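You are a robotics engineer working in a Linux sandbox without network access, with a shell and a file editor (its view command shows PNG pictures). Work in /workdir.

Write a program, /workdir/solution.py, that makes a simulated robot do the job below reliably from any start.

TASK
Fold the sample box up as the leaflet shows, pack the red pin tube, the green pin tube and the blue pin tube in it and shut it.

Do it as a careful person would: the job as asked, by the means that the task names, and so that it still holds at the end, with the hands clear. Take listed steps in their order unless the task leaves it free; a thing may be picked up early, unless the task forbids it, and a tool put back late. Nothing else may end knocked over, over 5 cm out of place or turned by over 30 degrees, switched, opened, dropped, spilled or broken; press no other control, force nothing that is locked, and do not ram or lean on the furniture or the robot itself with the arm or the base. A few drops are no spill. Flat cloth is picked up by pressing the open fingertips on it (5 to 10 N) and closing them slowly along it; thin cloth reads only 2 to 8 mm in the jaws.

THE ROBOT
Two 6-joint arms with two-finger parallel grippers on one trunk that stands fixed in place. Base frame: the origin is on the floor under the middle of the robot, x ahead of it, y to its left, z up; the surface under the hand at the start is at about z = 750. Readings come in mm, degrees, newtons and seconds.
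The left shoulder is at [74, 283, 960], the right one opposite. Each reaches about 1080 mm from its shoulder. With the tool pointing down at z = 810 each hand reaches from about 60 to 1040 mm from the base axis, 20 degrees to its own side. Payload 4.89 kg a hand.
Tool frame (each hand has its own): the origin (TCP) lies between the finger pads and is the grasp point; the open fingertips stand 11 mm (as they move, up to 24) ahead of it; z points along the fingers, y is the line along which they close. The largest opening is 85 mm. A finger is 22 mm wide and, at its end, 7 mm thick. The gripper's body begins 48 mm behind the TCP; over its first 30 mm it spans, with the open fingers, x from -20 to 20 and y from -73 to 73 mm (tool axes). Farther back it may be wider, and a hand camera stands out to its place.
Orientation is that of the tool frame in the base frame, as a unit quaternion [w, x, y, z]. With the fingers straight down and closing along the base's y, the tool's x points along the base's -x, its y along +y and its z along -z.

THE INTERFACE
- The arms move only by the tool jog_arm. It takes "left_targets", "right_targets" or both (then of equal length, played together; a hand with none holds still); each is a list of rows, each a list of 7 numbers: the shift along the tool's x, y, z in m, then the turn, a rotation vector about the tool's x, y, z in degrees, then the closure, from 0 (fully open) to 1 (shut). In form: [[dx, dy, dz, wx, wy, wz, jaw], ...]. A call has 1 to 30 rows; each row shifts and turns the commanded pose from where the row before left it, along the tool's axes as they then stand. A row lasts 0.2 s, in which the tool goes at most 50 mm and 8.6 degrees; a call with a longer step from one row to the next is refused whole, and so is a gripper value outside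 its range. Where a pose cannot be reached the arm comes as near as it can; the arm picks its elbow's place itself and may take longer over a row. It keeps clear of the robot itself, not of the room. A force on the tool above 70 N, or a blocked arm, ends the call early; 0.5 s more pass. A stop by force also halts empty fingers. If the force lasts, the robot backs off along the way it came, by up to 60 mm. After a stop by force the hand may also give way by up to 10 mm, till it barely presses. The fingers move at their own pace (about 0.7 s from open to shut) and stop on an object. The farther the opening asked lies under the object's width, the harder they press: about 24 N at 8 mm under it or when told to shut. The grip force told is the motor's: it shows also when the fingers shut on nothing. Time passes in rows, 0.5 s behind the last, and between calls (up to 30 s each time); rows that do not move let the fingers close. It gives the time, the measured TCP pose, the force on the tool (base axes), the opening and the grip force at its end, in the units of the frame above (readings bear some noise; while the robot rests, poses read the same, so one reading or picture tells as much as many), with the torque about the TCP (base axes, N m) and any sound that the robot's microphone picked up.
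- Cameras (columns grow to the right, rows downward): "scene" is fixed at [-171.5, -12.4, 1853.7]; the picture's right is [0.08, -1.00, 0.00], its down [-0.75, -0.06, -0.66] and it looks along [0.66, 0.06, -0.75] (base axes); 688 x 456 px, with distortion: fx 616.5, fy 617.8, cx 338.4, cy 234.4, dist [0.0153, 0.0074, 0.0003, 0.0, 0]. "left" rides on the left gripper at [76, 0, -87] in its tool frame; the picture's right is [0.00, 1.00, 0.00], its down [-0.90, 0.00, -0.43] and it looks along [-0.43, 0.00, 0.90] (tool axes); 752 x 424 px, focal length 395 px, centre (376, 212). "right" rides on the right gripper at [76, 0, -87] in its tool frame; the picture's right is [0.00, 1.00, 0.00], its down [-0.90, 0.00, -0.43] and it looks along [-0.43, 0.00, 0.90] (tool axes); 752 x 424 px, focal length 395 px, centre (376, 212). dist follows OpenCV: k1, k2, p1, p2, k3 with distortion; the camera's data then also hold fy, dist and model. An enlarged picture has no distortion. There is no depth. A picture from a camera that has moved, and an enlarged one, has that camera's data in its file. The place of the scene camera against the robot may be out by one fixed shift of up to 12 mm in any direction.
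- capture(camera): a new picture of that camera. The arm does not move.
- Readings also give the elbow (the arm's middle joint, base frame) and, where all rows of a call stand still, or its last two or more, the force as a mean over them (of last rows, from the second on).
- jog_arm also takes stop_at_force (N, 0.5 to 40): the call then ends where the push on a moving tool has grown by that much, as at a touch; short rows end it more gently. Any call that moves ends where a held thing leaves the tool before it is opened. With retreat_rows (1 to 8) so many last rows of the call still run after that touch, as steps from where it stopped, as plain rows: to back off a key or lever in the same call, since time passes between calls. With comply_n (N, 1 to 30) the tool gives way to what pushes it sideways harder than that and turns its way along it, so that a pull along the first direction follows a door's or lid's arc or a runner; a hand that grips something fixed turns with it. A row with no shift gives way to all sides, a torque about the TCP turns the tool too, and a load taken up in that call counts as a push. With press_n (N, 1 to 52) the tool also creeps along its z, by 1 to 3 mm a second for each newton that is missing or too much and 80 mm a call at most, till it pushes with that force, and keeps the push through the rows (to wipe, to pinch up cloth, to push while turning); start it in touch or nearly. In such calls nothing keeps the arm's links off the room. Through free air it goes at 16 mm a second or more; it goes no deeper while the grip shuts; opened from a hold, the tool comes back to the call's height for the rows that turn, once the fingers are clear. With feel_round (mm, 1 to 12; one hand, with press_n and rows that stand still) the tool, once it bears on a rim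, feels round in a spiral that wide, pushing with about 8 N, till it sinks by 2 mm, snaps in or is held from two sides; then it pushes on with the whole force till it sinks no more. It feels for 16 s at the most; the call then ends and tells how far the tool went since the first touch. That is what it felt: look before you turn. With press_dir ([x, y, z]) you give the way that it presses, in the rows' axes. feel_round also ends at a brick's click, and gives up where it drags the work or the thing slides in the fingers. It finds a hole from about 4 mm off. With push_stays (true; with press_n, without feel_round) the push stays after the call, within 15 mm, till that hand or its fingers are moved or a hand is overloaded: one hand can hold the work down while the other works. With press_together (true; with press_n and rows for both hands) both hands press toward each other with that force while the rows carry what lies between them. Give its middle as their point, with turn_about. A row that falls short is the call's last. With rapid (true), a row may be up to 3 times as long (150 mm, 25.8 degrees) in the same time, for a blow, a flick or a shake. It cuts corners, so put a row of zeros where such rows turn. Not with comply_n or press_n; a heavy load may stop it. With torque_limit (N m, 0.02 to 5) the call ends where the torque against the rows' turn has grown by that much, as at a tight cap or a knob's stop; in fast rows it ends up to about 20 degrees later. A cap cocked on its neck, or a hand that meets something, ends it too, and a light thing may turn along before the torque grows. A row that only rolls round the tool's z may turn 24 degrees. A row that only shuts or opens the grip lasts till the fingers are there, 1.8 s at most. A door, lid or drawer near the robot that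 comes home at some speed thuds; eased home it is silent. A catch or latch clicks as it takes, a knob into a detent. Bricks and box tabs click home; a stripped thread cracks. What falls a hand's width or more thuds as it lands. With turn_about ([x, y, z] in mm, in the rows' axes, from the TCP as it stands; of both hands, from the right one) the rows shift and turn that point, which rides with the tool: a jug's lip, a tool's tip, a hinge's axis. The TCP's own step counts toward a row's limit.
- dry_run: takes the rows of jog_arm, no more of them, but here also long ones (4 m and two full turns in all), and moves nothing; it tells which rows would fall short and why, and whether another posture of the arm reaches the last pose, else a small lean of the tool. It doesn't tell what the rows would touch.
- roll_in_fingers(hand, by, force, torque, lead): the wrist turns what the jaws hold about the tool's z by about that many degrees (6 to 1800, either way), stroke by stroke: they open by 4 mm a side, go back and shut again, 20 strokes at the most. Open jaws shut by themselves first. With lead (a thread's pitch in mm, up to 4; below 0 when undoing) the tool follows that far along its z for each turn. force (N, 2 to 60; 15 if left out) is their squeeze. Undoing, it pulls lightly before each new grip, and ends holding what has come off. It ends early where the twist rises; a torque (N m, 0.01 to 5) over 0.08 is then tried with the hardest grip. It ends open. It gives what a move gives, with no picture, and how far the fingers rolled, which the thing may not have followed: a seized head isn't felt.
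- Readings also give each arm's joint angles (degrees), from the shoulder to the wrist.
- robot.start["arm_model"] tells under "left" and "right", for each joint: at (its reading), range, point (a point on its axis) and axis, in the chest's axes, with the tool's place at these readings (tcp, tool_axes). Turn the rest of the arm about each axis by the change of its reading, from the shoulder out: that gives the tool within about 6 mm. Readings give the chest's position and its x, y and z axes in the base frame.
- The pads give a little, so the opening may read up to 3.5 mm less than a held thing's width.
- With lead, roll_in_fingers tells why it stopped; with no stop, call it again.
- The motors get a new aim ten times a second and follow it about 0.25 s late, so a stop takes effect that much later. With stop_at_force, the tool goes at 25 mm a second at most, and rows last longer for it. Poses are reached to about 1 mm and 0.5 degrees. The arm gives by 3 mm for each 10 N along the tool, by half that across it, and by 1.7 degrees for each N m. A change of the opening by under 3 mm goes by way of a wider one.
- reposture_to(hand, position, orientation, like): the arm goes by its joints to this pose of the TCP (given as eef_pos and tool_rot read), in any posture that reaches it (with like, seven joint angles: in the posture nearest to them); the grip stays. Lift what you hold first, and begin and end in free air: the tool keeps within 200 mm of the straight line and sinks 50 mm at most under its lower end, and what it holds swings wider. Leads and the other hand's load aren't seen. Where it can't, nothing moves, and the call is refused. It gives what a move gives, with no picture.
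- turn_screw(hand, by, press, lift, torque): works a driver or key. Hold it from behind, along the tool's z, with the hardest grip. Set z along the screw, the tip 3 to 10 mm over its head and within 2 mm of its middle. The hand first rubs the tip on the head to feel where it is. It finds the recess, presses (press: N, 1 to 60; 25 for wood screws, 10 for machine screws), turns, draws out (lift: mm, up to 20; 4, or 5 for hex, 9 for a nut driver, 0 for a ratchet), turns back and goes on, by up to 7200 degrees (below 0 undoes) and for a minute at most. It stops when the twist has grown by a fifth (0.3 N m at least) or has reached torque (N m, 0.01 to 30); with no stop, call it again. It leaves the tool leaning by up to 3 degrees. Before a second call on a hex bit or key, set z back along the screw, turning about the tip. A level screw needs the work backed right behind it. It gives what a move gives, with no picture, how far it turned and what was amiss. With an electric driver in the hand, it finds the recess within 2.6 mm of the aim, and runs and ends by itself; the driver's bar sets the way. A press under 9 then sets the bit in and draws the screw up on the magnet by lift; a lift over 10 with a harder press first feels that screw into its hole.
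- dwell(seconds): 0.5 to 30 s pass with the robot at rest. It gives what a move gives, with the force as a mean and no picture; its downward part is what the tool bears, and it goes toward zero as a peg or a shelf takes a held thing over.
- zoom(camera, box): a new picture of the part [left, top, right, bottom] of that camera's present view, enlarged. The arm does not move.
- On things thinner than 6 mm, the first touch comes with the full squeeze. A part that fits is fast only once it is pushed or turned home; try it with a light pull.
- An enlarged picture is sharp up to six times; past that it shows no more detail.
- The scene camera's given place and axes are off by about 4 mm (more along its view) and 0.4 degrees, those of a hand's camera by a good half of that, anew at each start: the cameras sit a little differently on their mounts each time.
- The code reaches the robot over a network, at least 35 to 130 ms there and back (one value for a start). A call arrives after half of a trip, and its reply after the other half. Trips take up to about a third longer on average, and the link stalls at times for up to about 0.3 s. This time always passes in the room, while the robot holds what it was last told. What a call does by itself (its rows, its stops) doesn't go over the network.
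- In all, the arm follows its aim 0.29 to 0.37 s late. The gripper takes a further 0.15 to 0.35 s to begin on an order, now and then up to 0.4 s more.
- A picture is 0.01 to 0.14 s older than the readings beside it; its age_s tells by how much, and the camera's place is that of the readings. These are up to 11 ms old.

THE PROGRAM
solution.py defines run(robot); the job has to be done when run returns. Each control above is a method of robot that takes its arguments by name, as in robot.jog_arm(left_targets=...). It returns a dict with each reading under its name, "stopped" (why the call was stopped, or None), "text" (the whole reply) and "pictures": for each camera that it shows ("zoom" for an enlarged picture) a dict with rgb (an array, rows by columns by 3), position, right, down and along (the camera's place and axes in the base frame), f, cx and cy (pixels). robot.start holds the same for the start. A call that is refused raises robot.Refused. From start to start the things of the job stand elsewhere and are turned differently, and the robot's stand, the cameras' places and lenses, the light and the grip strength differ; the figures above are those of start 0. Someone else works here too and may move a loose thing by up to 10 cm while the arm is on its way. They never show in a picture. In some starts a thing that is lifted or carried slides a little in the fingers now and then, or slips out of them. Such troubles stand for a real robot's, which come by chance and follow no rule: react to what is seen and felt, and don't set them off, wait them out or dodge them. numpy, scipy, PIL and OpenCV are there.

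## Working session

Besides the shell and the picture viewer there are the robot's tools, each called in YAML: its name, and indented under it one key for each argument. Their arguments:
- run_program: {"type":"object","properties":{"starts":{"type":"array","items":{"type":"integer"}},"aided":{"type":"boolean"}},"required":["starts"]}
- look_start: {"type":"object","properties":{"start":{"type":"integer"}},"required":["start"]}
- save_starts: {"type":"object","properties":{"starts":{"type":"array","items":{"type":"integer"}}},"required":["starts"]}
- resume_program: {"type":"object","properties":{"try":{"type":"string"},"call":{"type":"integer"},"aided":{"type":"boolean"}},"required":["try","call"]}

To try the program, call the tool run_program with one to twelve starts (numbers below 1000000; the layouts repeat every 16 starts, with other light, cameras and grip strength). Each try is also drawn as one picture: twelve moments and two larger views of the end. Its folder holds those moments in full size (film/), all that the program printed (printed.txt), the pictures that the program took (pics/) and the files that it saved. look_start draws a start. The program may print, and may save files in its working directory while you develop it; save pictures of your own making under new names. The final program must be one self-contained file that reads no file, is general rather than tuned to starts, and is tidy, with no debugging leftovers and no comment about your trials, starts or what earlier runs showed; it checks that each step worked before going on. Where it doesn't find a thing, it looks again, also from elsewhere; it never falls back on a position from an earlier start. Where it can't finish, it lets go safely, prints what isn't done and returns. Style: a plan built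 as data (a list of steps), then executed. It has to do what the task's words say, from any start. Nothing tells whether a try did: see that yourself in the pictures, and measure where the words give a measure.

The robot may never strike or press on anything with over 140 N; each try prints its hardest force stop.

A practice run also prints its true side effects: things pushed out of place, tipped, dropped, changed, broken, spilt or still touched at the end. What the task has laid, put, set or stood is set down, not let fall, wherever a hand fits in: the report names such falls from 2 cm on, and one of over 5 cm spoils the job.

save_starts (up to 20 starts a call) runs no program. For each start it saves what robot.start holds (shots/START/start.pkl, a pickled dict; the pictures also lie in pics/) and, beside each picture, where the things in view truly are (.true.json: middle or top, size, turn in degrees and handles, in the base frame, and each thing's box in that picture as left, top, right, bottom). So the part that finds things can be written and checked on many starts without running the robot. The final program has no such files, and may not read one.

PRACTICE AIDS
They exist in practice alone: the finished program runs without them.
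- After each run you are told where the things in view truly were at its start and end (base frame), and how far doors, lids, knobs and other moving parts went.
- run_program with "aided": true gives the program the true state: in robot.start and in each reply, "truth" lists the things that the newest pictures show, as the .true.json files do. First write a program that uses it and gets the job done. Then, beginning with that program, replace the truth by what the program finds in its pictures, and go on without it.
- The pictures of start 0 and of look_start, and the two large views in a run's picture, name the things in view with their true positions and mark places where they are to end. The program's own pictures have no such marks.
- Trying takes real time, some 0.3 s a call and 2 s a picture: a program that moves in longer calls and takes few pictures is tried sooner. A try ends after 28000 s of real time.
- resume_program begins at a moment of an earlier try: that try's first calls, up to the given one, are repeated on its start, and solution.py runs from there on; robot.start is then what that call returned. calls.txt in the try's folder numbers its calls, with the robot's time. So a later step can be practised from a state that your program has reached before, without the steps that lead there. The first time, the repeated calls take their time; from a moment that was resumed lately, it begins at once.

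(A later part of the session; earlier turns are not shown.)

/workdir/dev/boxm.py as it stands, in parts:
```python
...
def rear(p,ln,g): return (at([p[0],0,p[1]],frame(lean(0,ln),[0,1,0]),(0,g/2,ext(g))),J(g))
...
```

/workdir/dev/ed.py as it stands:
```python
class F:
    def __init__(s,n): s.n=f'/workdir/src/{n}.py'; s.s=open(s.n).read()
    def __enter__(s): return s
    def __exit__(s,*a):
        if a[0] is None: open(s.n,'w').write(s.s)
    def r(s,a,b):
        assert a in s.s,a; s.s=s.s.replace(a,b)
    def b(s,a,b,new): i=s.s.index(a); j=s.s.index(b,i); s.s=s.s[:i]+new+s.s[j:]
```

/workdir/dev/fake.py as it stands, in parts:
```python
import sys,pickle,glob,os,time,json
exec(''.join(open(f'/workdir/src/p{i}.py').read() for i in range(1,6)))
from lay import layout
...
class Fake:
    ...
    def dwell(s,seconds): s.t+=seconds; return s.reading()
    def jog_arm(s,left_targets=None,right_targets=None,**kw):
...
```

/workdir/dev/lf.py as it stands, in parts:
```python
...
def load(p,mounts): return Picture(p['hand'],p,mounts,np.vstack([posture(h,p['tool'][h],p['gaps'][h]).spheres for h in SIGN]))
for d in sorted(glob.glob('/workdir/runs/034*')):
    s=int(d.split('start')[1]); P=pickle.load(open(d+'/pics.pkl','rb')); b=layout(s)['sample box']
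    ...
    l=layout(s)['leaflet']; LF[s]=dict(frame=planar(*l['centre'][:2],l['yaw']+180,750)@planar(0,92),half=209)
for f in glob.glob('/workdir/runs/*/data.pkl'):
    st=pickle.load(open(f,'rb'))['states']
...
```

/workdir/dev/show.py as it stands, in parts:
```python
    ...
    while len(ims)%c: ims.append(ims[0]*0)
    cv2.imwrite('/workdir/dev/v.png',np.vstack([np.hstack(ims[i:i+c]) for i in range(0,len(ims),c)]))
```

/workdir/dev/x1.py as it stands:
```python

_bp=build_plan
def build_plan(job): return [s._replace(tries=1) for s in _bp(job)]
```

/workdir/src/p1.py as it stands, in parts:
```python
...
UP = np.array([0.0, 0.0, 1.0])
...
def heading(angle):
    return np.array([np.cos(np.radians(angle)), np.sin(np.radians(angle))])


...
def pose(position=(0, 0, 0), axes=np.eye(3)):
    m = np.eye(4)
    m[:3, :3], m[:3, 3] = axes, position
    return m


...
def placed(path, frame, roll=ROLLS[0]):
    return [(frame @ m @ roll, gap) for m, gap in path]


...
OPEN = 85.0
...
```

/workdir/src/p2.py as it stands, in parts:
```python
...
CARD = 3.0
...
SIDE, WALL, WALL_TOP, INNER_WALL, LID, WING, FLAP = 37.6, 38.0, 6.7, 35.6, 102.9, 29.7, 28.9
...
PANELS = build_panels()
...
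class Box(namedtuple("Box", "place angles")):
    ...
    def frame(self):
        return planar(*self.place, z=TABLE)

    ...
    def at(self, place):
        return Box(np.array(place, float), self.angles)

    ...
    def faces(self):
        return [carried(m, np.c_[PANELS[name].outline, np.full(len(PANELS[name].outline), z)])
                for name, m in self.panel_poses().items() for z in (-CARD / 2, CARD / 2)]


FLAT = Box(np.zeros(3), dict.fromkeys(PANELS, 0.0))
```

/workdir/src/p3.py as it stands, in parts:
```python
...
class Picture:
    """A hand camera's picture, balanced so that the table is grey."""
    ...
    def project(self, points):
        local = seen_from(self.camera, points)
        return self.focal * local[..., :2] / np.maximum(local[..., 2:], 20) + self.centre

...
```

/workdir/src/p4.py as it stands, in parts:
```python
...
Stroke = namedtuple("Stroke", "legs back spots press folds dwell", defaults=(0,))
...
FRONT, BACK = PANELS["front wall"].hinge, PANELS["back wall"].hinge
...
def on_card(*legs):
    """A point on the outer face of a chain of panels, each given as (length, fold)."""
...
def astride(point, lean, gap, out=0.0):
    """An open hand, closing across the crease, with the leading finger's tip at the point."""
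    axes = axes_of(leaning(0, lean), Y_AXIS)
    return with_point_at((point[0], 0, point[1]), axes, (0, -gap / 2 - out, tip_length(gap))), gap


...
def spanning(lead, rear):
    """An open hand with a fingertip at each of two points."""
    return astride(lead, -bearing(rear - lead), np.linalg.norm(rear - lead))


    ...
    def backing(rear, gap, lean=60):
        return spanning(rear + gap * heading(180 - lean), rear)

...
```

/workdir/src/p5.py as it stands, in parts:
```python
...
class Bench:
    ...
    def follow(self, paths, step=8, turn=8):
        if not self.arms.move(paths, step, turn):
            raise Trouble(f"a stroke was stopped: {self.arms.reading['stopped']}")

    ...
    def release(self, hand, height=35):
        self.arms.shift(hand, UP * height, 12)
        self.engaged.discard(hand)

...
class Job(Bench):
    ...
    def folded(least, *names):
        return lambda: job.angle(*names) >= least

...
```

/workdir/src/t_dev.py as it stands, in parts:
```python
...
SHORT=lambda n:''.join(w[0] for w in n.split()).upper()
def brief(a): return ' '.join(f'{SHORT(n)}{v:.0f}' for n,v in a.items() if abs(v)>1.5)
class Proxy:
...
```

```bash
cd /workdir/dev; ./l 045_start7 | sed -E 's/ ?([RL]BE|RFE)-?[0-9]+//g; s/\.0//g'
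```

```text
## 193 straighten the left side
 cast 50 left [39 -0 4] lean 0 15
 look 208 t560 [689.2 121.7 -44.6] RS80 LS85 LFE85 err [0.2 1.7 0.4] 
## 208 straighten the right side
 cast 50 right [-39 0 4] lean 120 15
 look 227 t611 [689.8 122 -44.7] RS86 LS85 LFE85 err [-0.2 2 0.3] 
## 227 stand the front wall up
 cast 50 right [0 15 4] lean 40 15
 peek 233 RS86 LS85 LFE85 [0.2 -2 -0.3] [[-11, 3, 36], [-1, 1, 0]] [0.2, 85.3]
 peek 239 RS86 LS85 LFE85 [4.2 -0 -0.3] [[0, 5, 33], [-12, -14, 2]] [0.2, 0]
 peek 241 IW5 RS86 LS85 LFE85 [2.8 -0.3 -0.3] [[5, 8, 32], [0, -0, 1]] [0.2, 0]
 peek 243 IW5 RS86 LS85 LFE85 [0.7 -1.5 -0.3] [[7, 9, 30], [-18, -19, 8]] [0.2, 0]
 peek 245 WT2 IW20 RS86 LS85 LFE85 [0.6 -1.5 -0.3] [[6, 9, 32], [-0, -0, -0]] [0.2, 0]
 peek 247 4/23 WT5 IW27 RS86 LS85 LFE85 [0.2 -1.8 -0.3] [[6, 8, 31], [-4, -4, 1]] [0.2, 0]
 peek 249 8/23 FW9 WT12 IW42 RS86 LS85 LFE85 [0.2 -1.8 -0.3] [[7, 8, 32], [-4, -3, 2]] [0.2, 0]
 peek 251 12/23 FW14 WT16 IW73 RS86 LS85 LFE85 [0.2 -1.8 -0.3] [[6, 8, 32], [-4, -5, 1]] [0.2, 0]
 peek 253 16/23 FW26 WT15 IW74 RS86 LS85 LFE85 [0.2 -1.8 -0.3] [[6, 8, 32], [-3, -5, 0]] [0.2, 0]
 peek 255 20/23 FW47 WT14 IW72 RS86 LS85 LFE85 [0.2 -1.8 -0.3] [[6, 8, 33], [-3, -3, 2]] [0.2, 0]
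 peek 257 24/23 FW62 WT14 IW71 RS85 LS85 LFE85 [0.2 -1.8 -0.3] [[6, 8, 32], [-3, -2, 3]] [0.2, 0]
 peek 260 FW33 WT4 IW39 RS85 LS85 LFE85 [0.5 -1.3 -0.3] [[6, 8, 31], [1, 0, 0]] [0.2, 0]
 look 267 t681 [692.4 122.6 -45.2] FW33 WT4 IW39 RS85 LS85 LFE85 err [0.4 1.6 -0.2] 
## 267 roll the front wall over the ears and lock its tabs
 cast 9 right [-45 15 6] lean 60 40
 peek 272 FW33 WT4 IW39 RS85 LS85 LFE85 [-0.4 -1.6 0.2] [[-8, 1, 37], [-1, 0, 0]] [0, 85.2]
 ! 276 stopped in row 5 (right hand): the force on the tool changed by as much as was asked; the commanded pose now l [[-2, 0.1, 3.5], [-0.1, 0.4, 0.7]]
roll the front wall over the ears and lock its tabs: the right hand met something on its way down
 look 283 t725 [693.5 122.5 -45.2] FW33 WT4 IW39 RS85 LS85 LFE85 err [0.5 1.5 -0.2] 
```

```bash
cd /workdir/dev; cat > /tmp/e.py <<'EOF'
import sys; sys.path.insert(0,'/workdir/dev')
from ed import F
with F('p4') as f:
    f.b('    def backing(rear, gap, lean=60):','    leads = [(-19','''    def backing(rear, gap, lean):
        return spanning(rear + gap * heading(180 - lean), rear)

    if bend < 68:  # the leading finger lifts the wall by its inner wall
        arc = [np.array([75, 37])] + [on_card(leg) for leg in np.linspace((52, 45), (60, 102), 12)]
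        path = [astride(lead, np.interp(lead[1], (37, 58), (33, 60)), 40) for lead in arc]
    else:  # the inner wall is hooked over already, and the leading finger passes above it
        arc = [on_card((26, angle)) for angle in np.linspace(max(wall - 8, 25), 87, 10)]
        arc = [np.array([62, arc[0][1]])] + arc
        path = [backing(rear, 68, np.interp(rear[1], (10, 22), (42, 60))) for rear in arc]
        path += [backing(arc[-1], gap, 60) for gap in (68, 62, 56, 50, 45, 40, 40)]
''')
EOF
python3 /tmp/e.py
./mk true "resume=045_start7:roll" stop=pack peek=roll extra=x1.py
```

```text
045_start7 call 267 roll the front wall over the ears and lock its tabs
```

resume_program:
  try: "045_start7"
  call: 267
  aided: true

```text
start 7: the program ran to its end; ended at 741 s after 48 calls; force stops 0; side effects: sample box is still touched; picture: runs/046_start7/film.png
truly, at the start (base frame, mm): sample box middle [779.0, 189.0, 751.0], turned -141.0 degrees; red pin tube middle [476.0, 39.0, 760.0], turned -165.0 degrees; sample box inside top [780.0, 188.0, 753.0], turned -141.0 degrees; green pin tube middle [583.0, -50.0, 760.0], turned 16.0 degrees; blue pin tube middle [650.0, -162.0, 760.0], turned -142.0 degrees; sample box inner wall middle [704.0, 283.0, 751.0], turned to 0.0 degrees (shut 90.0, open 0.0); sample box wall top middle [718.0, 266.0, 751.0], turned to -0.0 degrees (shut 90.0, open 0.0); sample box front wall middle [732.0, 249.0, 751.0], turned to -0.0 degrees (shut 90.0, open 0.0); sample box left front ear middle [821.0, 321.0, 751.0], turned to 0.0 degrees (shut 90.0, open 0.0); sample box right front ear middle [641.0, 177.0, 751.0], turned to 0.0 degrees (shut 90.0, open 0.0); sample box left side middle [870.0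, 262.0, 751.0], turned to 0.0 degrees (shut 90.0, open 0.0); sample box right side middle [689.0, 117.0, 751.0], turned to 0.0 degrees (shut 90.0, open 0.0); sample box back wall middle [827.0, 130.0, 751.0], turned to -0.0 degrees (shut 90.0, open 0.0); sample box left back ear middle [916.0, 203.0, 751.0], turned to 0.0 degrees (shut 90.0, open 0.0); sample box right back ear middle [736.0, 59.0, 751.0], turned to 0.0 degrees (shut 90.0, open 0.0); sample box right lid wing middle [790.0, 7.0, 751.0], turned to 0.0 degrees (shut 90.0, open 0.0)
truly, at the end (base frame, mm): sample box middle [697.0, 122.0, 751.0], turned -45.0 degrees; red pin tube middle [481.0, -12.0, 760.0], turned 136.0 degrees; sample box inside top [698.0, 123.0, 753.0], turned -45.0 degrees; green pin tube middle [504.0, -104.0, 760.0], turned -44.0 degrees; blue pin tube middle [650.0, -162.0, 760.0], turned -142.0 degrees; sample box inner wall middle [637.0, 63.0, 801.0], turned to 60.2 degrees (shut 90.0, open 0.0); sample box wall top middle [636.0, 61.0, 781.0], turned to -1.4 degrees (shut 90.0, open 0.0); sample box front wall middle [647.0, 73.0, 765.0], turned to 44.9 degrees (shut 90.0, open 0.0); sample box left back ear middle [680.0, 213.0, 772.0], turned to 92.8 degrees (shut 90.0, open 0.0); sample box back wall middle [751.0, 176.0, 752.0], turned to 0.2 degrees (shut 90.0, open 0.0); sample box left side middle [627.0, 192.0, 771.0], turned to 84.1 degrees (shut 90.0, open 0.0); sample box left front ear middle [605.0, 137.0, 773.0], turned to 85.4 degrees (shut 90.0, open 0.0); sample box right front ear middle [710.0, 30.0, 772.0], turned to 84.0 degrees (shut 90.0, open 0.0); sample box right back ear middle [788.0, 106.0, 772.0], turned to 90.5 degrees (shut 90.0, open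 0.0); sample box lid middle [800.0, 226.0, 752.0], turned to -0.2 degrees (shut 90.0, open 0.0); sample box left lid wing middle [728.0, 302.0, 752.0], turned to 0.0 degrees (shut 90.0, open 0.0)
truly, parts that move: sample box inner wall turns from 90 (shut) to 0 (open) degrees: 0 at the start, 0 to 127.3 on the way, 60.2 at the end; sample box wall top turns from 90 (shut) to 0 (open) degrees: -0 at the start, -7.1 to 16.3 on the way, -1.4 at the end; sample box front wall turns from 90 (shut) to 0 (open) degrees: -0 at the start, -0.1 to 90.7 on the way, 44.9 at the end; sample box left front ear turns from 90 (shut) to 0 (open) degrees: 0 at the start, 0 to 90.2 on the way, 85.4 at the end; sample box right front ear turns from 90 (shut) to 0 (open) degrees: 0 at the start, 0 to 90.1 on the way, 84 at the end; sample box left side turns from 90 (shut) to 0 (open) degrees: 0 at the start, 0 to 92.4 on the way, 84.1 at the end; sample box right side turns from 90 (shut) to 0 (open) degrees: 0 at the start, 0 to 92.5 on the way, 85.2 at the end; sample box back wall turns from 90 (shut) to 0 (open) degrees: -0 at the start, -0 to 1.4 on the way, 0.2 at the end
```

```bash
cd /workdir/dev; ./l 046_start7 | sed -E 's/ ?([RL]BE|RFE)-?[0-9]+//g; s/\.0//g'
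```

```text
## 268 roll the front wall over the ears and lock its tabs
 cast 9 right [-45 15 6] lean 60 40
 peek 274 FW33 WT4 IW39 RS85 LS85 LFE85 [-0.4 -1.6 0.2] [[-8, 1, 36], [0, -0, 0]] [0, 85.2]
 peek 280 4/45 FW50 WT6 IW44 LS85 LFE85 [0.6 -1.6 0.2] [[-6, 0, 36], [-1, -2, -0]] [0, 39.8]
 peek 282 8/45 FW64 WT6 IW44 LS85 LFE85 [0.6 -1.6 0.2] [[-5, 1, 37], [-1, -1, 0]] [0, 40.4]
 peek 284 12/45 FW81 WT6 IW45 RS84 LS84 LFE88 [0.6 -1.6 0.2] [[-6, 1, 36], [-2, -1, 1]] [0, 40]
 peek 286 16/45 FW91 WT11 IW62 RS84 LS84 LFE90 [0.6 -1.6 0.2] [[-5, 0, 36], [-1, -1, 2]] [0, 40.6]
 peek 288 20/45 FW91 WT15 IW94 RS84 LS84 LFE90 [0.6 -1.6 0.2] [[-6, 1, 37], [0, 0, 3]] [0, 35.2]
 peek 290 24/45 FW85 WT12 IW115 RS84 LS84 LFE89 [0.6 -1.6 0.2] [[-6, 1, 35], [2, 1, 2]] [0, 32.6]
 peek 292 28/45 FW87 WT7 IW118 RS84 LS84 LFE89 [0.6 -1.6 0.2] [[-5, 1, 35], [0, -2, 2]] [0, 32.6]
 peek 294 32/45 FW87 IW125 RS84 LS84 LFE89 [0.6 -1.6 0.2] [[-5, -1, 37], [7, 4, -0]] [0, 32.1]
 peek 296 36/45 FW86 WT2 IW125 RS85 LS85 LFE89 [-1.4 -3.6 -0.8] [[-8, -4, 37], [15, 14, -5]] [0, 32.1]
 peek 298 40/45 FW86 WT2 IW125 RS85 LS85 LFE89 [-1.4 -3.6 -0.8] [[-8, -5, 37], [13, 13, 0]] [0, 32.1]
 peek 300 44/45 FW86 WT2 IW126 RS86 LS86 LFE89 [-1.4 -3.6 -0.8] [[-9, -5, 38], [13, 12, -0]] [0, 32.1]
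 peek 302 48/45 FW86 WT2 IW126 RS86 LS86 LFE89 [-1.4 -4.6 -0.8] [[-8, -6, 38], [12, 11, 0]] [0, 32.1]
 peek 304 2/18 FW86 IW127 RS86 LS86 LFE89 [-0.6 -1.3 -0.8] [[-8, -5, 37], [3, 4, 0]] [0, 32.1]
 peek 306 4/18 FW89 IW68 RS86 LS85 LFE89 [0.4 -1.3 -0.8] [[-6, -4, 36], [-4, -4, 1]] [0, 33.2]
 peek 308 6/18 FW91 WT2 IW69 RS86 LS85 LFE90 [0.4 -1.3 -0.8] [[-6, -3, 35], [-4, -4, 2]] [0, 33.2]
 peek 310 8/18 FW74 IW72 RS86 LS84 LFE87 [1.4 -0.3 -0.8] [[-3, -2, 35], [-5, -6, 0]] [0, 35.7]
 peek 312 10/18 FW68 IW74 RS85 LS84 LFE86 [2.4 0.7 0.2] [[-2, 1, 35], [-6, -8, 0]] [0, 41.2]
 peek 314 12/18 FW55 WT-7 IW69 RS85 LS84 LFE85 [4.4 1.7 0.2] [[1, 3, 36], [-6, -9, -10]] [0, 44.9]
 ! 315 stopped in row 2 (right hand): the held thing left the tool; the commanded pose is now the measured one [[-0.5, 1.1, 3.8], [-0.1, 0.2, 0.3]]
Traceback (most recent call last):
 File "solution.py", line 1544, in run
 try: _run(Proxy(robot))
 ~~~~^^^^^^^^^^^^^^
 File "solution.py", line 1463, in run
 while plan and carry_out(job, plan[0]):
 ~~~~~~~~~^^^^^^^^^^^^^^
 File "solution.py", line 1540, in carry_out
 return _carry(job,step)
 File "solution.py", line 1453, in carry_out
 action()
 ~~~~~~^^
 File "solution.py", line 1160, in lock_front_wall
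 self.follow({worker: placed(stroke.back, frame, roll)}, 15)
 ~~~~~~~~~~~^^^^^^^^^^^^^^^^^^^^^^^^^^^^^^^^^^^^^^^^^^^^^^^^
 File "solution.py", line 1519, in follow
 for i in range(0,n,k): super().follow({h:p[i:i+k] or p[-1:] for h,p in paths.items()},step,turn); s.peek(f'{i+k}/{n}')
 ~~~~~~~~~~~~~~^^^^^^^^^^^^^^^^^^^^^^^^^^^^^^^^^^^^^^^^^^^^^^^^^^^^^^^^^^^
 File "solution.py", line 938, in follow
 if not self.arms.move(paths, step, turn):
 ~~~~~~~~~~~~~~^^^^^^^^^^^^^^^^^^^
 File "solution.py", line 271, in move
 targets[hand + "_targets"].append([float(v) for v in (*shift, *twist, closure)])
 ~~~~~~~^^^^^^^^^^^^^^^^^^^
KeyError: 'left_targets'
```

```bash
cd /workdir/dev; cat > /tmp/e.py <<'EOF'
import sys; sys.path.insert(0,'/workdir/dev')
from ed import F
with F('p1') as f:
    f.r('[] for hand in paths}\n            for row','[] for hand in rows[0]}\n            for row')
with F('p4') as f:
    f.b('    leads = [(-19','    return Stroke([placed(path, FRONT)], placed(back','''    leads = [(-18, 60), (-21, 56), (-23, 52), (-24, 48), *np.linspace((-24, 44), (-20, 11), 12)]
    path += [spanning(np.array(lead), np.array([1.5, np.interp(lead[1], (11, 60), (11, 27))])) for lead in leads]
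    rear = np.array([1.5, 11])
    path += [backing(rear, gap, 0) for gap in (21, 21, 21, 18, 15, 12)] + [astride((-WALL_TOP / 2, 12), 0, 0)] * 9
    back = [backing(rear + (0, 3), gap, 0) for gap in (12, 12, 20, 30, 40, 50, 50, 50)]
''')
with F('p5') as f:
    f.b('        elif self.arms.clicks < 2:','        self.release(worker, 70)','''        self.follow({worker: placed(stroke.back, frame, roll)})
''')
EOF
python3 /tmp/e.py
./mk true "resume=045_start7:roll" stop=pack peek=roll extra=x1.py
```

```text
045_start7 call 267 roll the front wall over the ears and lock its tabs
```

resume_program:
  try: "045_start7"
  call: 267
  aided: true

```text
start 7: the program ran to its end; ended at 762 s after 52 calls; force stops 0; side effects: none; picture: runs/047_start7/film.png
truly, at the start (base frame, mm): sample box middle [779.0, 189.0, 751.0], turned -141.0 degrees; red pin tube middle [476.0, 39.0, 760.0], turned -165.0 degrees; sample box inside top [780.0, 188.0, 753.0], turned -141.0 degrees; green pin tube middle [583.0, -50.0, 760.0], turned 16.0 degrees; blue pin tube middle [650.0, -162.0, 760.0], turned -142.0 degrees; sample box inner wall middle [704.0, 283.0, 751.0], turned to 0.0 degrees (shut 90.0, open 0.0); sample box wall top middle [718.0, 266.0, 751.0], turned to -0.0 degrees (shut 90.0, open 0.0); sample box front wall middle [732.0, 249.0, 751.0], turned to -0.0 degrees (shut 90.0, open 0.0); sample box left front ear middle [821.0, 321.0, 751.0], turned to 0.0 degrees (shut 90.0, open 0.0); sample box right front ear middle [641.0, 177.0, 751.0], turned to 0.0 degrees (shut 90.0, open 0.0); sample box left side middle [870.0, 262.0, 751.0], turned to 0.0 degrees (shut 90.0, open 0.0); sample box right side middle [689.0, 117.0, 751.0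], turned to 0.0 degrees (shut 90.0, open 0.0); sample box back wall middle [827.0, 130.0, 751.0], turned to -0.0 degrees (shut 90.0, open 0.0); sample box left back ear middle [916.0, 203.0, 751.0], turned to 0.0 degrees (shut 90.0, open 0.0); sample box right back ear middle [736.0, 59.0, 751.0], turned to 0.0 degrees (shut 90.0, open 0.0); sample box right lid wing middle [790.0, 7.0, 751.0], turned to 0.0 degrees (shut 90.0, open 0.0)
truly, at the end (base frame, mm): sample box middle [692.0, 122.0, 751.0], turned -46.0 degrees; red pin tube middle [481.0, -12.0, 760.0], turned 136.0 degrees; sample box inside top [694.0, 123.0, 753.0], turned -46.0 degrees; green pin tube middle [504.0, -104.0, 760.0], turned -44.0 degrees; blue pin tube middle [650.0, -162.0, 760.0], turned -142.0 degrees; sample box left side middle [624.0, 192.0, 771.0], turned to 84.6 degrees (shut 90.0, open 0.0); sample box left back ear middle [676.0, 213.0, 772.0], turned to 92.8 degrees (shut 90.0, open 0.0); sample box left front ear middle [601.0, 137.0, 772.0], turned to 85.4 degrees (shut 90.0, open 0.0)
truly, parts that move: sample box inner wall turns from 90 (shut) to 0 (open) degrees: 0 at the start, 0 to 127.5 on the way, 64.7 at the end; sample box wall top turns from 90 (shut) to 0 (open) degrees: -0 at the start, -0.8 to 13.6 on the way, 3.9 at the end; sample box front wall turns from 90 (shut) to 0 (open) degrees: -0 at the start, -0 to 89.6 on the way, 50.1 at the end; sample box left front ear turns from 90 (shut) to 0 (open) degrees: 0 at the start, 0 to 89.5 on the way, 85.4 at the end; sample box right front ear turns from 90 (shut) to 0 (open) degrees: 0 at the start, 0 to 89.5 on the way, 84 at the end; sample box left side turns from 90 (shut) to 0 (open) degrees: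 0 at the start, 0 to 85.9 on the way, 84.6 at the end; sample box right side turns from 90 (shut) to 0 (open) degrees: 0 at the start, 0 to 86.4 on the way, 85.9 at the end; sample box back wall turns from 90 (shut) to 0 (open) degrees: -0 at the start, -0 to 0.3 on the way, 0.1 at the end
```

```bash
cd /workdir/dev; ./l 047_start7 | sed -E 's/ ?([RL]BE|RFE)-?[0-9]+//g; s/\.0//g'
```

```text
## 268 roll the front wall over the ears and lock its tabs
 cast -3 right [45 15 6] lean 120 40
 peek 274 FW33 WT4 IW39 RS85 LS85 [-0.4 -1.6 0.2] [[-10, -0, 31], [0, -0, 0]] [0.1, 85.2]
 peek 280 4/44 FW50 WT5 IW44 RS85 LS85 LFE85 [0.6 -1.6 0.2] [[-6, 1, 31], [-2, -0, -0]] [0.1, 39.8]
 peek 282 8/44 FW63 WT6 IW44 RS85 LS85 LFE85 [0.6 -1.6 0.2] [[-6, 1, 31], [-1, -2, 0]] [0.1, 40.6]
 peek 284 12/44 FW80 WT7 IW46 RS84 LS84 LFE88 [0.6 -1.6 0.2] [[-4, 1, 31], [-1, -2, 1]] [0.1, 40.6]
 peek 286 16/44 FW90 WT10 IW62 RS84 LS84 LFE90 [0.6 -1.6 0.2] [[-4, 1, 30], [-1, -1, 5]] [0.1, 37.5]
 peek 288 20/44 FW86 WT14 IW94 RS84 LS84 LFE89 [0.6 -1.6 0.2] [[-5, 1, 30], [1, 0, 5]] [0.1, 40.4]
 ! 289 stopped in row 4 (right hand): the held thing left the tool; the commanded pose is now the measured one [[-3.6, 0.2, 5.8], [-0.1, 0.2, 3.1]]
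 peek 291 24/44 FW87 WT10 IW123 RS86 LS86 LFE89 [0.6 -1.6 0.2] [[-6, -1, 38], [2, -0, 4]] [0.1, 21.3]
 peek 293 28/44 FW82 IW69 RS86 LS85 LFE88 [0.6 -1.6 0.2] [[-4, 0, 36], [-3, -2, 3]] [0.1, 31.8]
 peek 295 32/44 FW88 IW65 RS86 LS85 LFE89 [1.6 -1.6 0.2] [[-6, -1, 37], [-1, -4, 6]] [0.1, 32.5]
 peek 297 36/44 FW82 WT6 IW65 RS86 LS85 LFE88 [1.6 -1.6 0.2] [[-6, -0, 36], [2, 0, 4]] [0.1, 33]
 peek 299 40/44 FW81 WT6 IW65 RS86 LS85 LFE88 [1.6 -1.6 0.2] [[-6, -0, 37], [2, 0, 4]] [0.1, 33]
 peek 301 44/44 FW81 WT6 IW64 RS86 LS85 LFE88 [1.6 -1.6 0.2] [[-5, -1, 36], [2, -1, 4]] [0.1, 33]
 peek 303 2/8 FW82 WT6 IW64 RS86 LS85 LFE88 [0.1 -1.7 0.2] [[-6, -1, 37], [3, -3, -0]] [0.1, 32.8]
 peek 305 4/8 FW89 WT2 IW64 RS86 LS85 LFE89 [0.1 -1.7 0.2] [[-5, -1, 38], [-1, -3, 1]] [0.1, 32.8]
 peek 307 6/8 FW87 WT3 IW64 RS86 LS85 LFE89 [0.1 -1.7 0.2] [[-5, -1, 37], [-2, -1, -0]] [0.1, 51.1]
 peek 309 8/8 FW87 WT3 IW64 RS86 LS85 LFE89 [0.1 -1.7 0.2] [[-4, -0, 36], [-2, -0, -2]] [0.1, 51.1]
 look 317 t754 [692.7 123.4 -45.3] FW50 WT4 IW65 RS86 LS85 LFE85 err [0.7 1.4 0.7] 
```

```bash
cd /workdir; cat > solution.py <<'EOF'
def run(robot):
    def go(gaps,mv=0.001):
        t=robot.dwell(seconds=1.5)
        r=robot.jog_arm(right_targets=[[mv*(-1)**i,0,0,0,0,0,1-g/85] for i,g in enumerate(gaps)])
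        a=[robot.dwell(seconds=0.5)['right_finger_gap'] for _ in range(2)]
        print(t['right_finger_gap'],gaps,'->',r['right_finger_gap'],a,round(r['time']-t['time'],1))
    go([50]*8); go([49]); go([48,48]); go([47,47,47]); go([43.5]); go([40,40]); go([39,38,37,36]); go([35.5,35,34.5,34,33.5,33,32.5,32]); go([28,24,20]); go([19.8,19.6]); go([21]); go([25]); go([24],0); go([23,22,21,20,19,18,17,16,15,14])
EOF
```

```text
(no output)
```

run_program:
  starts: [7]
  aided: true

```text
start 7: the program ran to its end; ended at 83 s after 56 calls; force stops 0; side effects: none; picture: runs/048_start7/film.png
truly, at the start (base frame, mm): sample box middle [779.0, 189.0, 751.0], turned -141.0 degrees; red pin tube middle [476.0, 39.0, 760.0], turned -165.0 degrees; sample box inside top [780.0, 188.0, 753.0], turned -141.0 degrees; green pin tube middle [583.0, -50.0, 760.0], turned 16.0 degrees; blue pin tube middle [650.0, -162.0, 760.0], turned -142.0 degrees; sample box inner wall middle [704.0, 283.0, 751.0], turned to 0.0 degrees (shut 90.0, open 0.0); sample box wall top middle [718.0, 266.0, 751.0], turned to -0.0 degrees (shut 90.0, open 0.0); sample box front wall middle [732.0, 249.0, 751.0], turned to -0.0 degrees (shut 90.0, open 0.0); sample box left front ear middle [821.0, 321.0, 751.0], turned to 0.0 degrees (shut 90.0, open 0.0); sample box right front ear middle [641.0, 177.0, 751.0], turned to 0.0 degrees (shut 90.0, open 0.0); sample box left side middle [870.0, 262.0, 751.0], turned to 0.0 degrees (shut 90.0, open 0.0); sample box right side middle [689.0, 117.0, 751.0], turned to 0.0 degrees (shut 90.0, open 0.0); sample box back wall middle [827.0, 130.0, 751.0], turned to -0.0 degrees (shut 90.0, open 0.0); sample box left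 back ear middle [916.0, 203.0, 751.0], turned to 0.0 degrees (shut 90.0, open 0.0); sample box right back ear middle [736.0, 59.0, 751.0], turned to 0.0 degrees (shut 90.0, open 0.0); sample box right lid wing middle [790.0, 7.0, 751.0], turned to 0.0 degrees (shut 90.0, open 0.0)
truly, at the end (base frame, mm): sample box middle [779.0, 189.0, 751.0], turned -141.0 degrees; red pin tube middle [476.0, 39.0, 760.0], turned -165.0 degrees; sample box inside top [780.0, 188.0, 753.0], turned -141.0 degrees; green pin tube middle [583.0, -50.0, 760.0], turned 16.0 degrees; blue pin tube middle [650.0, -162.0, 760.0], turned -142.0 degrees; sample box inner wall middle [704.0, 283.0, 751.0], turned to 0.0 degrees (shut 90.0, open 0.0); sample box wall top middle [718.0, 266.0, 751.0], turned to -0.0 degrees (shut 90.0, open 0.0); sample box front wall middle [732.0, 249.0, 751.0], turned to -0.0 degrees (shut 90.0, open 0.0); sample box left front ear middle [821.0, 321.0, 751.0], turned to 0.0 degrees (shut 90.0, open 0.0); sample box right front ear middle [641.0, 177.0, 751.0], turned to 0.0 degrees (shut 90.0, open 0.0); sample box left side middle [870.0, 262.0, 751.0], turned to 0.0 degrees (shut 90.0, open 0.0); sample box right side middle [689.0, 117.0, 751.0], turned to 0.0 degrees (shut 90.0, open 0.0); sample box back wall middle [827.0, 130.0, 751.0], turned to -0.0 degrees (shut 90.0, open 0.0); sample box left back ear middle [916.0, 203.0, 751.0], turned to 0.0 degrees (shut 90.0, open 0.0); sample box right back ear middle [736.0, 59.0, 751.0], turned to 0.0 degrees (shut 90.0, open 0.0); sample box right lid wing middle [790.0, 7.0, 751.0], turned to 0.0 degrees (shut 90.0, open 0.0)
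truly, parts that move: sample box inner wall turns from 90 (shut) to 0 (open) degrees: 0 at the start, 0 to 0 on the way, 0 at the end; sample box wall top turns from 90 (shut) to 0 (open) degrees: -0 at the start, -0 to -0 on the way, -0 at the end; sample box front wall turns from 90 (shut) to 0 (open) degrees: -0 at the start, -0 to -0 on the way, -0 at the end; sample box left front ear turns from 90 (shut) to 0 (open) degrees: 0 at the start, 0 to 0 on the way, 0 at the end; sample box right front ear turns from 90 (shut) to 0 (open) degrees: 0 at the start, 0 to 0 on the way, 0 at the end; sample box left side turns from 90 (shut) to 0 (open) degrees: 0 at the start, 0 to 0 on the way, 0 at the end; sample box right side turns from 90 (shut) to 0 (open) degrees: 0 at the start, 0 to 0 on the way, 0 at the end; sample box back wall turns from 90 (shut) to 0 (open) degrees: -0 at the start, -0 to -0 on the way, -0 at the end
85.2 [50, 50, 50, 50, 50, 50, 50, 50] -> 50.4 [50.4, 50.4] 2.3
50.4 [49] -> 49.3 [49.3, 49.3] 1.6
49.3 [48, 48] -> 48.5 [48.5, 48.5] 1.8
48.5 [47, 47, 47] -> 47.1 [47.1, 47.1] 1.9
47.1 [43.5] -> 43.1 [43.1, 43.1] 1.5
43.1 [40, 40] -> 40.4 [40.4, 40.4] 1.1
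40.4 [39, 38, 37, 36] -> 36.3 [36.3, 36.3] 1.5
36.3 [35.5, 35, 34.5, 34, 33.5, 33, 32.5, 32] -> 32.6 [32.6, 32.6] 3.0
32.6 [28, 24, 20] -> 20.4 [20.4, 20.4] 1.3
20.4 [19.8, 19.6] -> 20.4 [20.4, 20.4] 1.1
20.4 [21] -> 20.4 [20.4, 20.4] 0.9
20.4 [25] -> 25.1 [25.1, 25.1] 1.6
25.1 [24] -> 24.5 [24.5, 24.5] 1.6
24.5 [23, 22, 21, 20, 19, 18, 17, 16, 15, 14] -> 14.2 [14.2, 14.2] 3.7
```

```bash
cd /workdir/dev; cat > /tmp/e.py <<'EOF'
import sys; sys.path.insert(0,'/workdir/dev')
from ed import F
with F('p1') as f:
    f.r('closure = np.clip(1 - gap / OPEN, 0, 1)','closure = np.clip(1 - GAP_STEP * round(gap / GAP_STEP) / OPEN, 0, 1)')
    f.r('OPEN = 85.0\n','OPEN = 85.0\nGAP_STEP = 4.0  # the fingers make smaller changes by way of a wider opening\n')
EOF
python3 /tmp/e.py
./mk true "resume=045_start7:roll" stop=pack peek=roll extra=x1.py
```

```text
045_start7 call 267 roll the front wall over the ears and lock its tabs
```

resume_program:
  try: "045_start7"
  call: 267
  aided: true

```text
start 7: the program ran to its end; ended at 776 s after 57 calls; force stops 0; side effects: none; picture: runs/049_start7/film.png
truly, at the start (base frame, mm): sample box middle [779.0, 189.0, 751.0], turned -141.0 degrees; red pin tube middle [476.0, 39.0, 760.0], turned -165.0 degrees; sample box inside top [780.0, 188.0, 753.0], turned -141.0 degrees; green pin tube middle [583.0, -50.0, 760.0], turned 16.0 degrees; blue pin tube middle [650.0, -162.0, 760.0], turned -142.0 degrees; sample box inner wall middle [704.0, 283.0, 751.0], turned to 0.0 degrees (shut 90.0, open 0.0); sample box wall top middle [718.0, 266.0, 751.0], turned to -0.0 degrees (shut 90.0, open 0.0); sample box front wall middle [732.0, 249.0, 751.0], turned to -0.0 degrees (shut 90.0, open 0.0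); sample box left front ear middle [821.0, 321.0, 751.0], turned to 0.0 degrees (shut 90.0, open 0.0); sample box right front ear middle [641.0, 177.0, 751.0], turned to 0.0 degrees (shut 90.0, open 0.0); sample box left side middle [870.0, 262.0, 751.0], turned to 0.0 degrees (shut 90.0, open 0.0); sample box right side middle [689.0, 117.0, 751.0], turned to 0.0 degrees (shut 90.0, open 0.0); sample box back wall middle [827.0, 130.0, 751.0], turned to -0.0 degrees (shut 90.0, open 0.0); sample box left back ear middle [916.0, 203.0, 751.0], turned to 0.0 degrees (shut 90.0, open 0.0); sample box right back ear middle [736.0, 59.0, 751.0], turned to 0.0 degrees (shut 90.0, open 0.0); sample box right lid wing middle [790.0, 7.0, 751.0], turned to 0.0 degrees (shut 90.0, open 0.0)
truly, at the end (base frame, mm): sample box middle [696.0, 122.0, 751.0], turned -45.0 degrees; red pin tube middle [481.0, -12.0, 760.0], turned 136.0 degrees; sample box inside top [697.0, 124.0, 753.0], turned -45.0 degrees; green pin tube middle [504.0, -104.0, 760.0], turned -44.0 degrees; blue pin tube middle [650.0, -162.0, 760.0], turned -142.0 degrees; sample box wall top middle [658.0, 85.0, 790.0], turned to 83.7 degrees (shut 90.0, open 0.0); sample box left back ear middle [680.0, 213.0, 771.0], turned to 92.7 degrees (shut 90.0, open 0.0); sample box front wall middle [656.0, 82.0, 771.0], turned to 89.2 degrees (shut 90.0, open 0.0); sample box left side middle [628.0, 191.0, 771.0], turned to 88.7 degrees (shut 90.0, open 0.0); sample box inner wall middle [661.0, 87.0, 772.0], turned to 95.2 degrees (shut 90.0, open 0.0); sample box left lid wing middle [727.0, 302.0, 752.0], turned to 0.0 degrees (shut 90.0, open 0.0); sample box right side middle [764.0, 54.0, 771.0], turned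 to 88.7 degrees (shut 90.0, open 0.0); sample box left front ear middle [606.0, 137.0, 771.0], turned to 89.5 degrees (shut 90.0, open 0.0); sample box right back ear middle [787.0, 106.0, 771.0], turned to 90.4 degrees (shut 90.0, open 0.0); sample box back wall middle [750.0, 176.0, 752.0], turned to 0.0 degrees (shut 90.0, open 0.0); sample box lid middle [800.0, 225.0, 752.0], turned to 0.2 degrees (shut 90.0, open 0.0)
truly, parts that move: sample box inner wall turns from 90 (shut) to 0 (open) degrees: 0 at the start, 0 to 128.6 on the way, 95.2 at the end; sample box wall top turns from 90 (shut) to 0 (open) degrees: -0 at the start, -0 to 85.8 on the way, 83.7 at the end; sample box front wall turns from 90 (shut) to 0 (open) degrees: -0 at the start, -0 to 90.9 on the way, 89.2 at the end; sample box left front ear turns from 90 (shut) to 0 (open) degrees: 0 at the start, 0 to 90.3 on the way, 89.5 at the end; sample box right front ear turns from 90 (shut) to 0 (open) degrees: 0 at the start, 0 to 90.2 on the way, 89.5 at the end; sample box left side turns from 90 (shut) to 0 (open) degrees: 0 at the start, 0 to 88.7 on the way, 88.7 at the end; sample box right side turns from 90 (shut) to 0 (open) degrees: 0 at the start, 0 to 88.7 on the way, 88.7 at the end; sample box back wall turns from 90 (shut) to 0 (open) degrees: -0 at the start, -0 to 0.3 on the way, 0 at the end
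```

```bash
cd /workdir/dev; ./l 049_start7 | sed -E 's/ ?([RL]BE|RFE|RS)-?[0-9]+//g; s/\.0//g'
```

```text
## 268 roll the front wall over the ears and lock its tabs
 cast -3 right [45 15 6] lean 120 40
 peek 274 FW33 WT4 IW39 LS85 LFE85 [-0.4 -1.6 0.2] [[-9, -1, 31], [0, -0, 0]] [0.1, 85.2]
 peek 280 4/44 FW50 WT5 IW43 LS85 LFE85 [0.6 -1.6 0.2] [[-6, -0, 31], [-1, -1, 0]] [0.1, 39.8]
 peek 282 8/44 FW63 WT6 IW44 LS85 LFE85 [0.6 -1.6 0.2] [[-6, 0, 31], [-2, -1, 0]] [0.1, 40.5]
 peek 284 12/44 FW80 WT7 IW46 LS84 LFE88 [0.6 -1.6 0.2] [[-5, 0, 31], [-1, -1, 0]] [0.1, 39.9]
 peek 286 16/44 FW91 WT11 IW60 LS84 LFE90 [0.6 -1.6 0.2] [[-6, -0, 31], [-1, -1, 3]] [0.1, 36.6]
 peek 288 20/44 FW91 WT15 IW86 LS84 LFE90 [0.6 -1.6 0.2] [[-6, -0, 31], [1, -1, 5]] [0.1, 33.2]
 peek 290 24/44 FW88 WT12 IW122 LS84 LFE89 [0.6 -1.6 0.2] [[-3, 1, 29], [0, 0, 4]] [0.1, 24.9]
 peek 292 28/44 FW90 WT19 IW129 LS85 LFE90 [0.6 -1.6 0.2] [[-3, 1, 30], [2, 3, 6]] [0.1, 22.3]
 peek 294 32/44 FW90 WT24 IW127 LS86 LFE90 [0.6 -1.6 0.2] [[-4, 2, 30], [-2, -1, 9]] [0.1, 21.7]
 peek 296 36/44 FW91 WT53 IW124 LS86 LFE90 [0.6 -1.6 0.2] [[-3, 1, 30], [1, -1, 4]] [0.1, 9.9]
 peek 298 40/44 FW91 WT57 IW122 LS87 LFE90 [0.6 -1.6 0.2] [[-3, 1, 30], [2, -0, 3]] [0.1, 9.2]
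 peek 300 44/44 FW91 WT58 IW122 LS87 LFE90 [0.6 -1.6 0.2] [[-3, 1, 31], [2, -1, 3]] [0.1, 9.2]
 peek 305 FW91 WT60 IW120 LS87 LFE90 [2 -1.6 0.2] [[-6, -2, 40], [2, 1, 2]] [0.1, 9.2]
 > 306 heard: click, click
 peek 311 2/8 FW89 WT84 IW95 LS89 LFE90 [2 -0.6 0.2] [[-1, 0, 0], [0, 0, 1]] [0.1, 12.5]
 peek 313 4/8 FW89 WT84 IW95 LS89 LFE90 [3 -0.6 0.2] [[1, 0, 0], [-0, 0, -0]] [0.1, 32.2]
 peek 315 6/8 FW89 WT84 IW95 LS89 LFE90 [3 -0.6 0.2] [[-1, 0, -1], [0, -0, -1]] [0.1, 48.6]
 peek 317 8/8 FW89 WT84 IW95 LS89 LFE90 [3 -0.6 0.2] [[-1, -0, -1], [0, 0, 0]] [0.1, 48.6]
 look 324 t776 [696.5 124.1 -45 ] FW89 WT84 IW95 LS89 LFE90 err [0.5 2.1 -0 ] 
```

```bash
cd /workdir/dev
cat > /tmp/e.py <<'EOF'
import sys; sys.path.insert(0,'/workdir/dev')
from ed import F
with F('p4') as f:
    f.r('BASE_SPOTS = [(x, y, CARD) for x in (0, -45, 45) for y in (15, 35)]','BASE_SPOTS = [(x * half, y, CARD) for y, half in ((15, 45), (35, 45), (46, 25)) for x in (0, -1, 1)]')
EOF
python3 /tmp/e.py
cat > data.py <<'EOF'
import pickle,glob,sys,os,re,time
exec(''.join(open(f'/workdir/src/p{i}.py').read()+'\n' for i in range(1,6)))
np.set_printoptions(precision=1, suppress=True, linewidth=200)
SHORT=lambda n:''.join(w[0] for w in n.split()).upper()
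def brief(a): return ' '.join(f'{SHORT(n)}{v:.0f}' for n,v in a.items() if abs(v)>1.5)
def shots(run):
    d=glob.glob('/workdir/runs/'+run)[0]; D=pickle.load(open(d+'/data.pkl','rb'))
    fs=sorted((f for f in glob.glob(d+'/pics/*.png') if re.search('(left|right).png',f)),key=lambda f:int(os.path.basename(f).split('_')[0]))
    fs=[f for f in fs if not os.path.basename(f).startswith('000')][-len(D['shots']):]
    assert [s['hand'] for s in D['shots']]==[f.split('_')[-1][:-4] for f in fs],run
    for s,f in zip(D['shots'],fs): s['file']=f; s['mounts']=D['mounts']; s['run']=os.path.basename(d)
    return D['shots']
def pic(s):
    m=s['nominal']
    return Picture(s['hand'],dict(position=m[:3,3],along=m[:3,2],right=m[:3,0],f=s['focal'],cx=s['centre'][0]+.5,cy=s['centre'][1]+.5,rgb=cv2.imread(s['file'])[...,::-1]),s['mounts'],s['spheres'])
def true_box(s):
    t=s['truth']; b=t['sample box']
    return FLAT.at((*b['centre'][:2],b['yaw'])).folded({n:t[n]['now'] for n in PANELS if n in t and 'now' in t[n]})
def looks(run):
    S=[s for s in shots(run) if s['why'].startswith('look')]
    return list(zip(S[::2],S[1::2]))
def crop(p,box,s,draw=False,size=(400,300),sc=1.6):
    im=cv2.imread(s['file']); c=p.project(box.frame[:3,3]+box.frame[:3,1]*40+UP*20)
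    M=np.array([[sc,0,size[0]/2-sc*c[0]],[0,sc,size[1]/2-sc*c[1]]]); im=cv2.warpAffine(im,M,size,flags=cv2.INTER_CUBIC)
    im=(255*(im/255.)**.8).astype(np.uint8)
    if draw:
        for f in box.faces()[1::2]: cv2.polylines(im,[np.int32((p.project(f)*sc+M[:,2])*16)],True,(0,255,0),1,cv2.LINE_AA,4)
    cv2.putText(im,f"{s['run']} {s['call']}",(3,12),0,.4,(0,255,255)); return im
def sheet(ims,c=4):
    while len(ims)%c: ims.append(ims[0]*0)
    cv2.imwrite('/workdir/dev/v.png',np.vstack([np.hstack(ims[i:i+c]) for i in range(0,len(ims),c)]))
EOF
python3 - <<'EOF'
exec(open('/workdir/dev/data.py').read())
for r in ['035_start0','035_start10','036_start5','037_start2','037_start6','037_start7','037_start8','037_start14','041_start7','044_start7','045_start7']:
    try: print(r,len(looks(r)))
    except Exception as e: print(r,repr(e))
L=looks('037_start6'); ims=[]
for i in (3,5,8,-4,-2,-1):
    print(L[i][0]['step'],brief(true_box(L[i][1]).angles))
    ims+=[crop(pic(s),true_box(s),s,sc=1.3) for s in L[i]]
sheet(ims)
EOF
```

```text
035_start0 21
035_start10 17
036_start5 16
037_start2 18
037_start6 30
037_start7 17
037_start8 16
037_start14 18
041_start7 4
044_start7 2
045_start7 4
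fold up the first side LS85 LFE-8
lay the blank within reach of both hands LS85 LFE-8 LBE-8
fold in the right back ear RS81 RFE85 RBE92 LS85 LFE-8 LBE-8
raise the lid FW89 WT81 IW98 BW91 L22 F53 RS89 RFE90 RBE92 RW100 LS89 LFE90 LBE91 LW94
raise the lid FW89 WT81 IW98 BW49 L22 F53 RS89 RFE90 RBE92 RW100 LS89 LFE90 LBE91 LW94
shut the lid with its wings and flap inside FW89 WT81 IW98 BW87 L95 F84 RS90 RFE90 RBE89 RW99 LS90 LFE90 LBE90 LW93
```

View /workdir/dev/v.png

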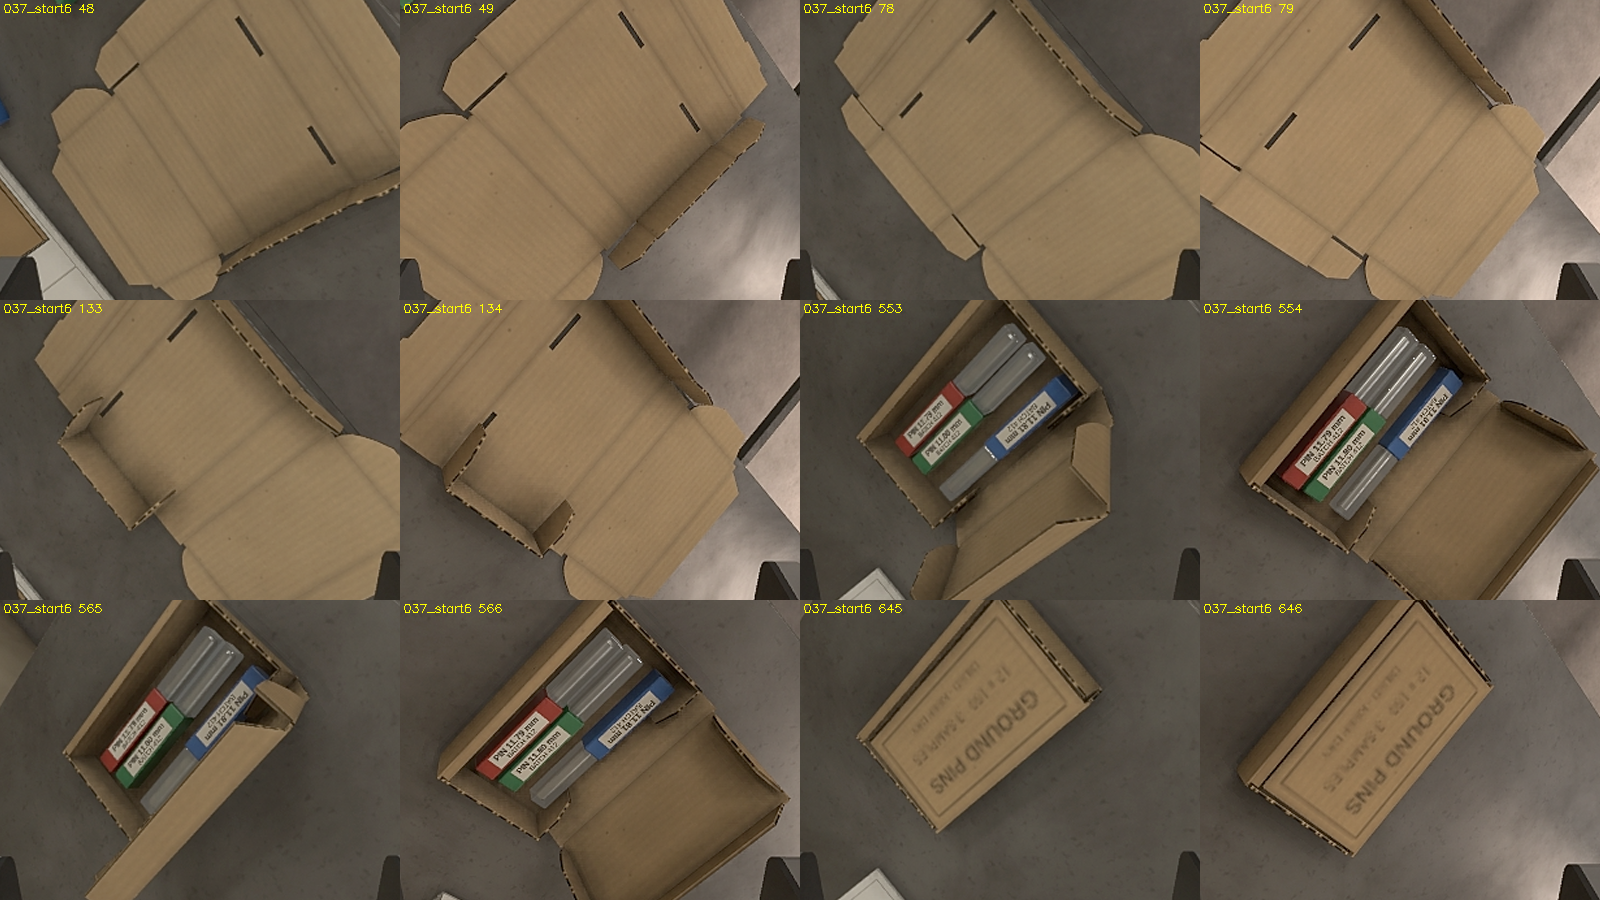

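```bash
cd /workdir; ls runs | tail -4; wc -l src/p*.py; grep -n "BASE_SPOTS =" src/p4.py; ls dev/data.py
```

```text
046_start7
047_start7
048_start7
049_start7
  287 src/p1.py
  110 src/p2.py
  249 src/p3.py
  190 src/p4.py
  630 src/p5.py
 1466 total
11:BASE_SPOTS = [(x * half, y, CARD) for y, half in ((15, 45), (35, 45), (46, 25)) for x in (0, -1, 1)]
dev/data.py
```

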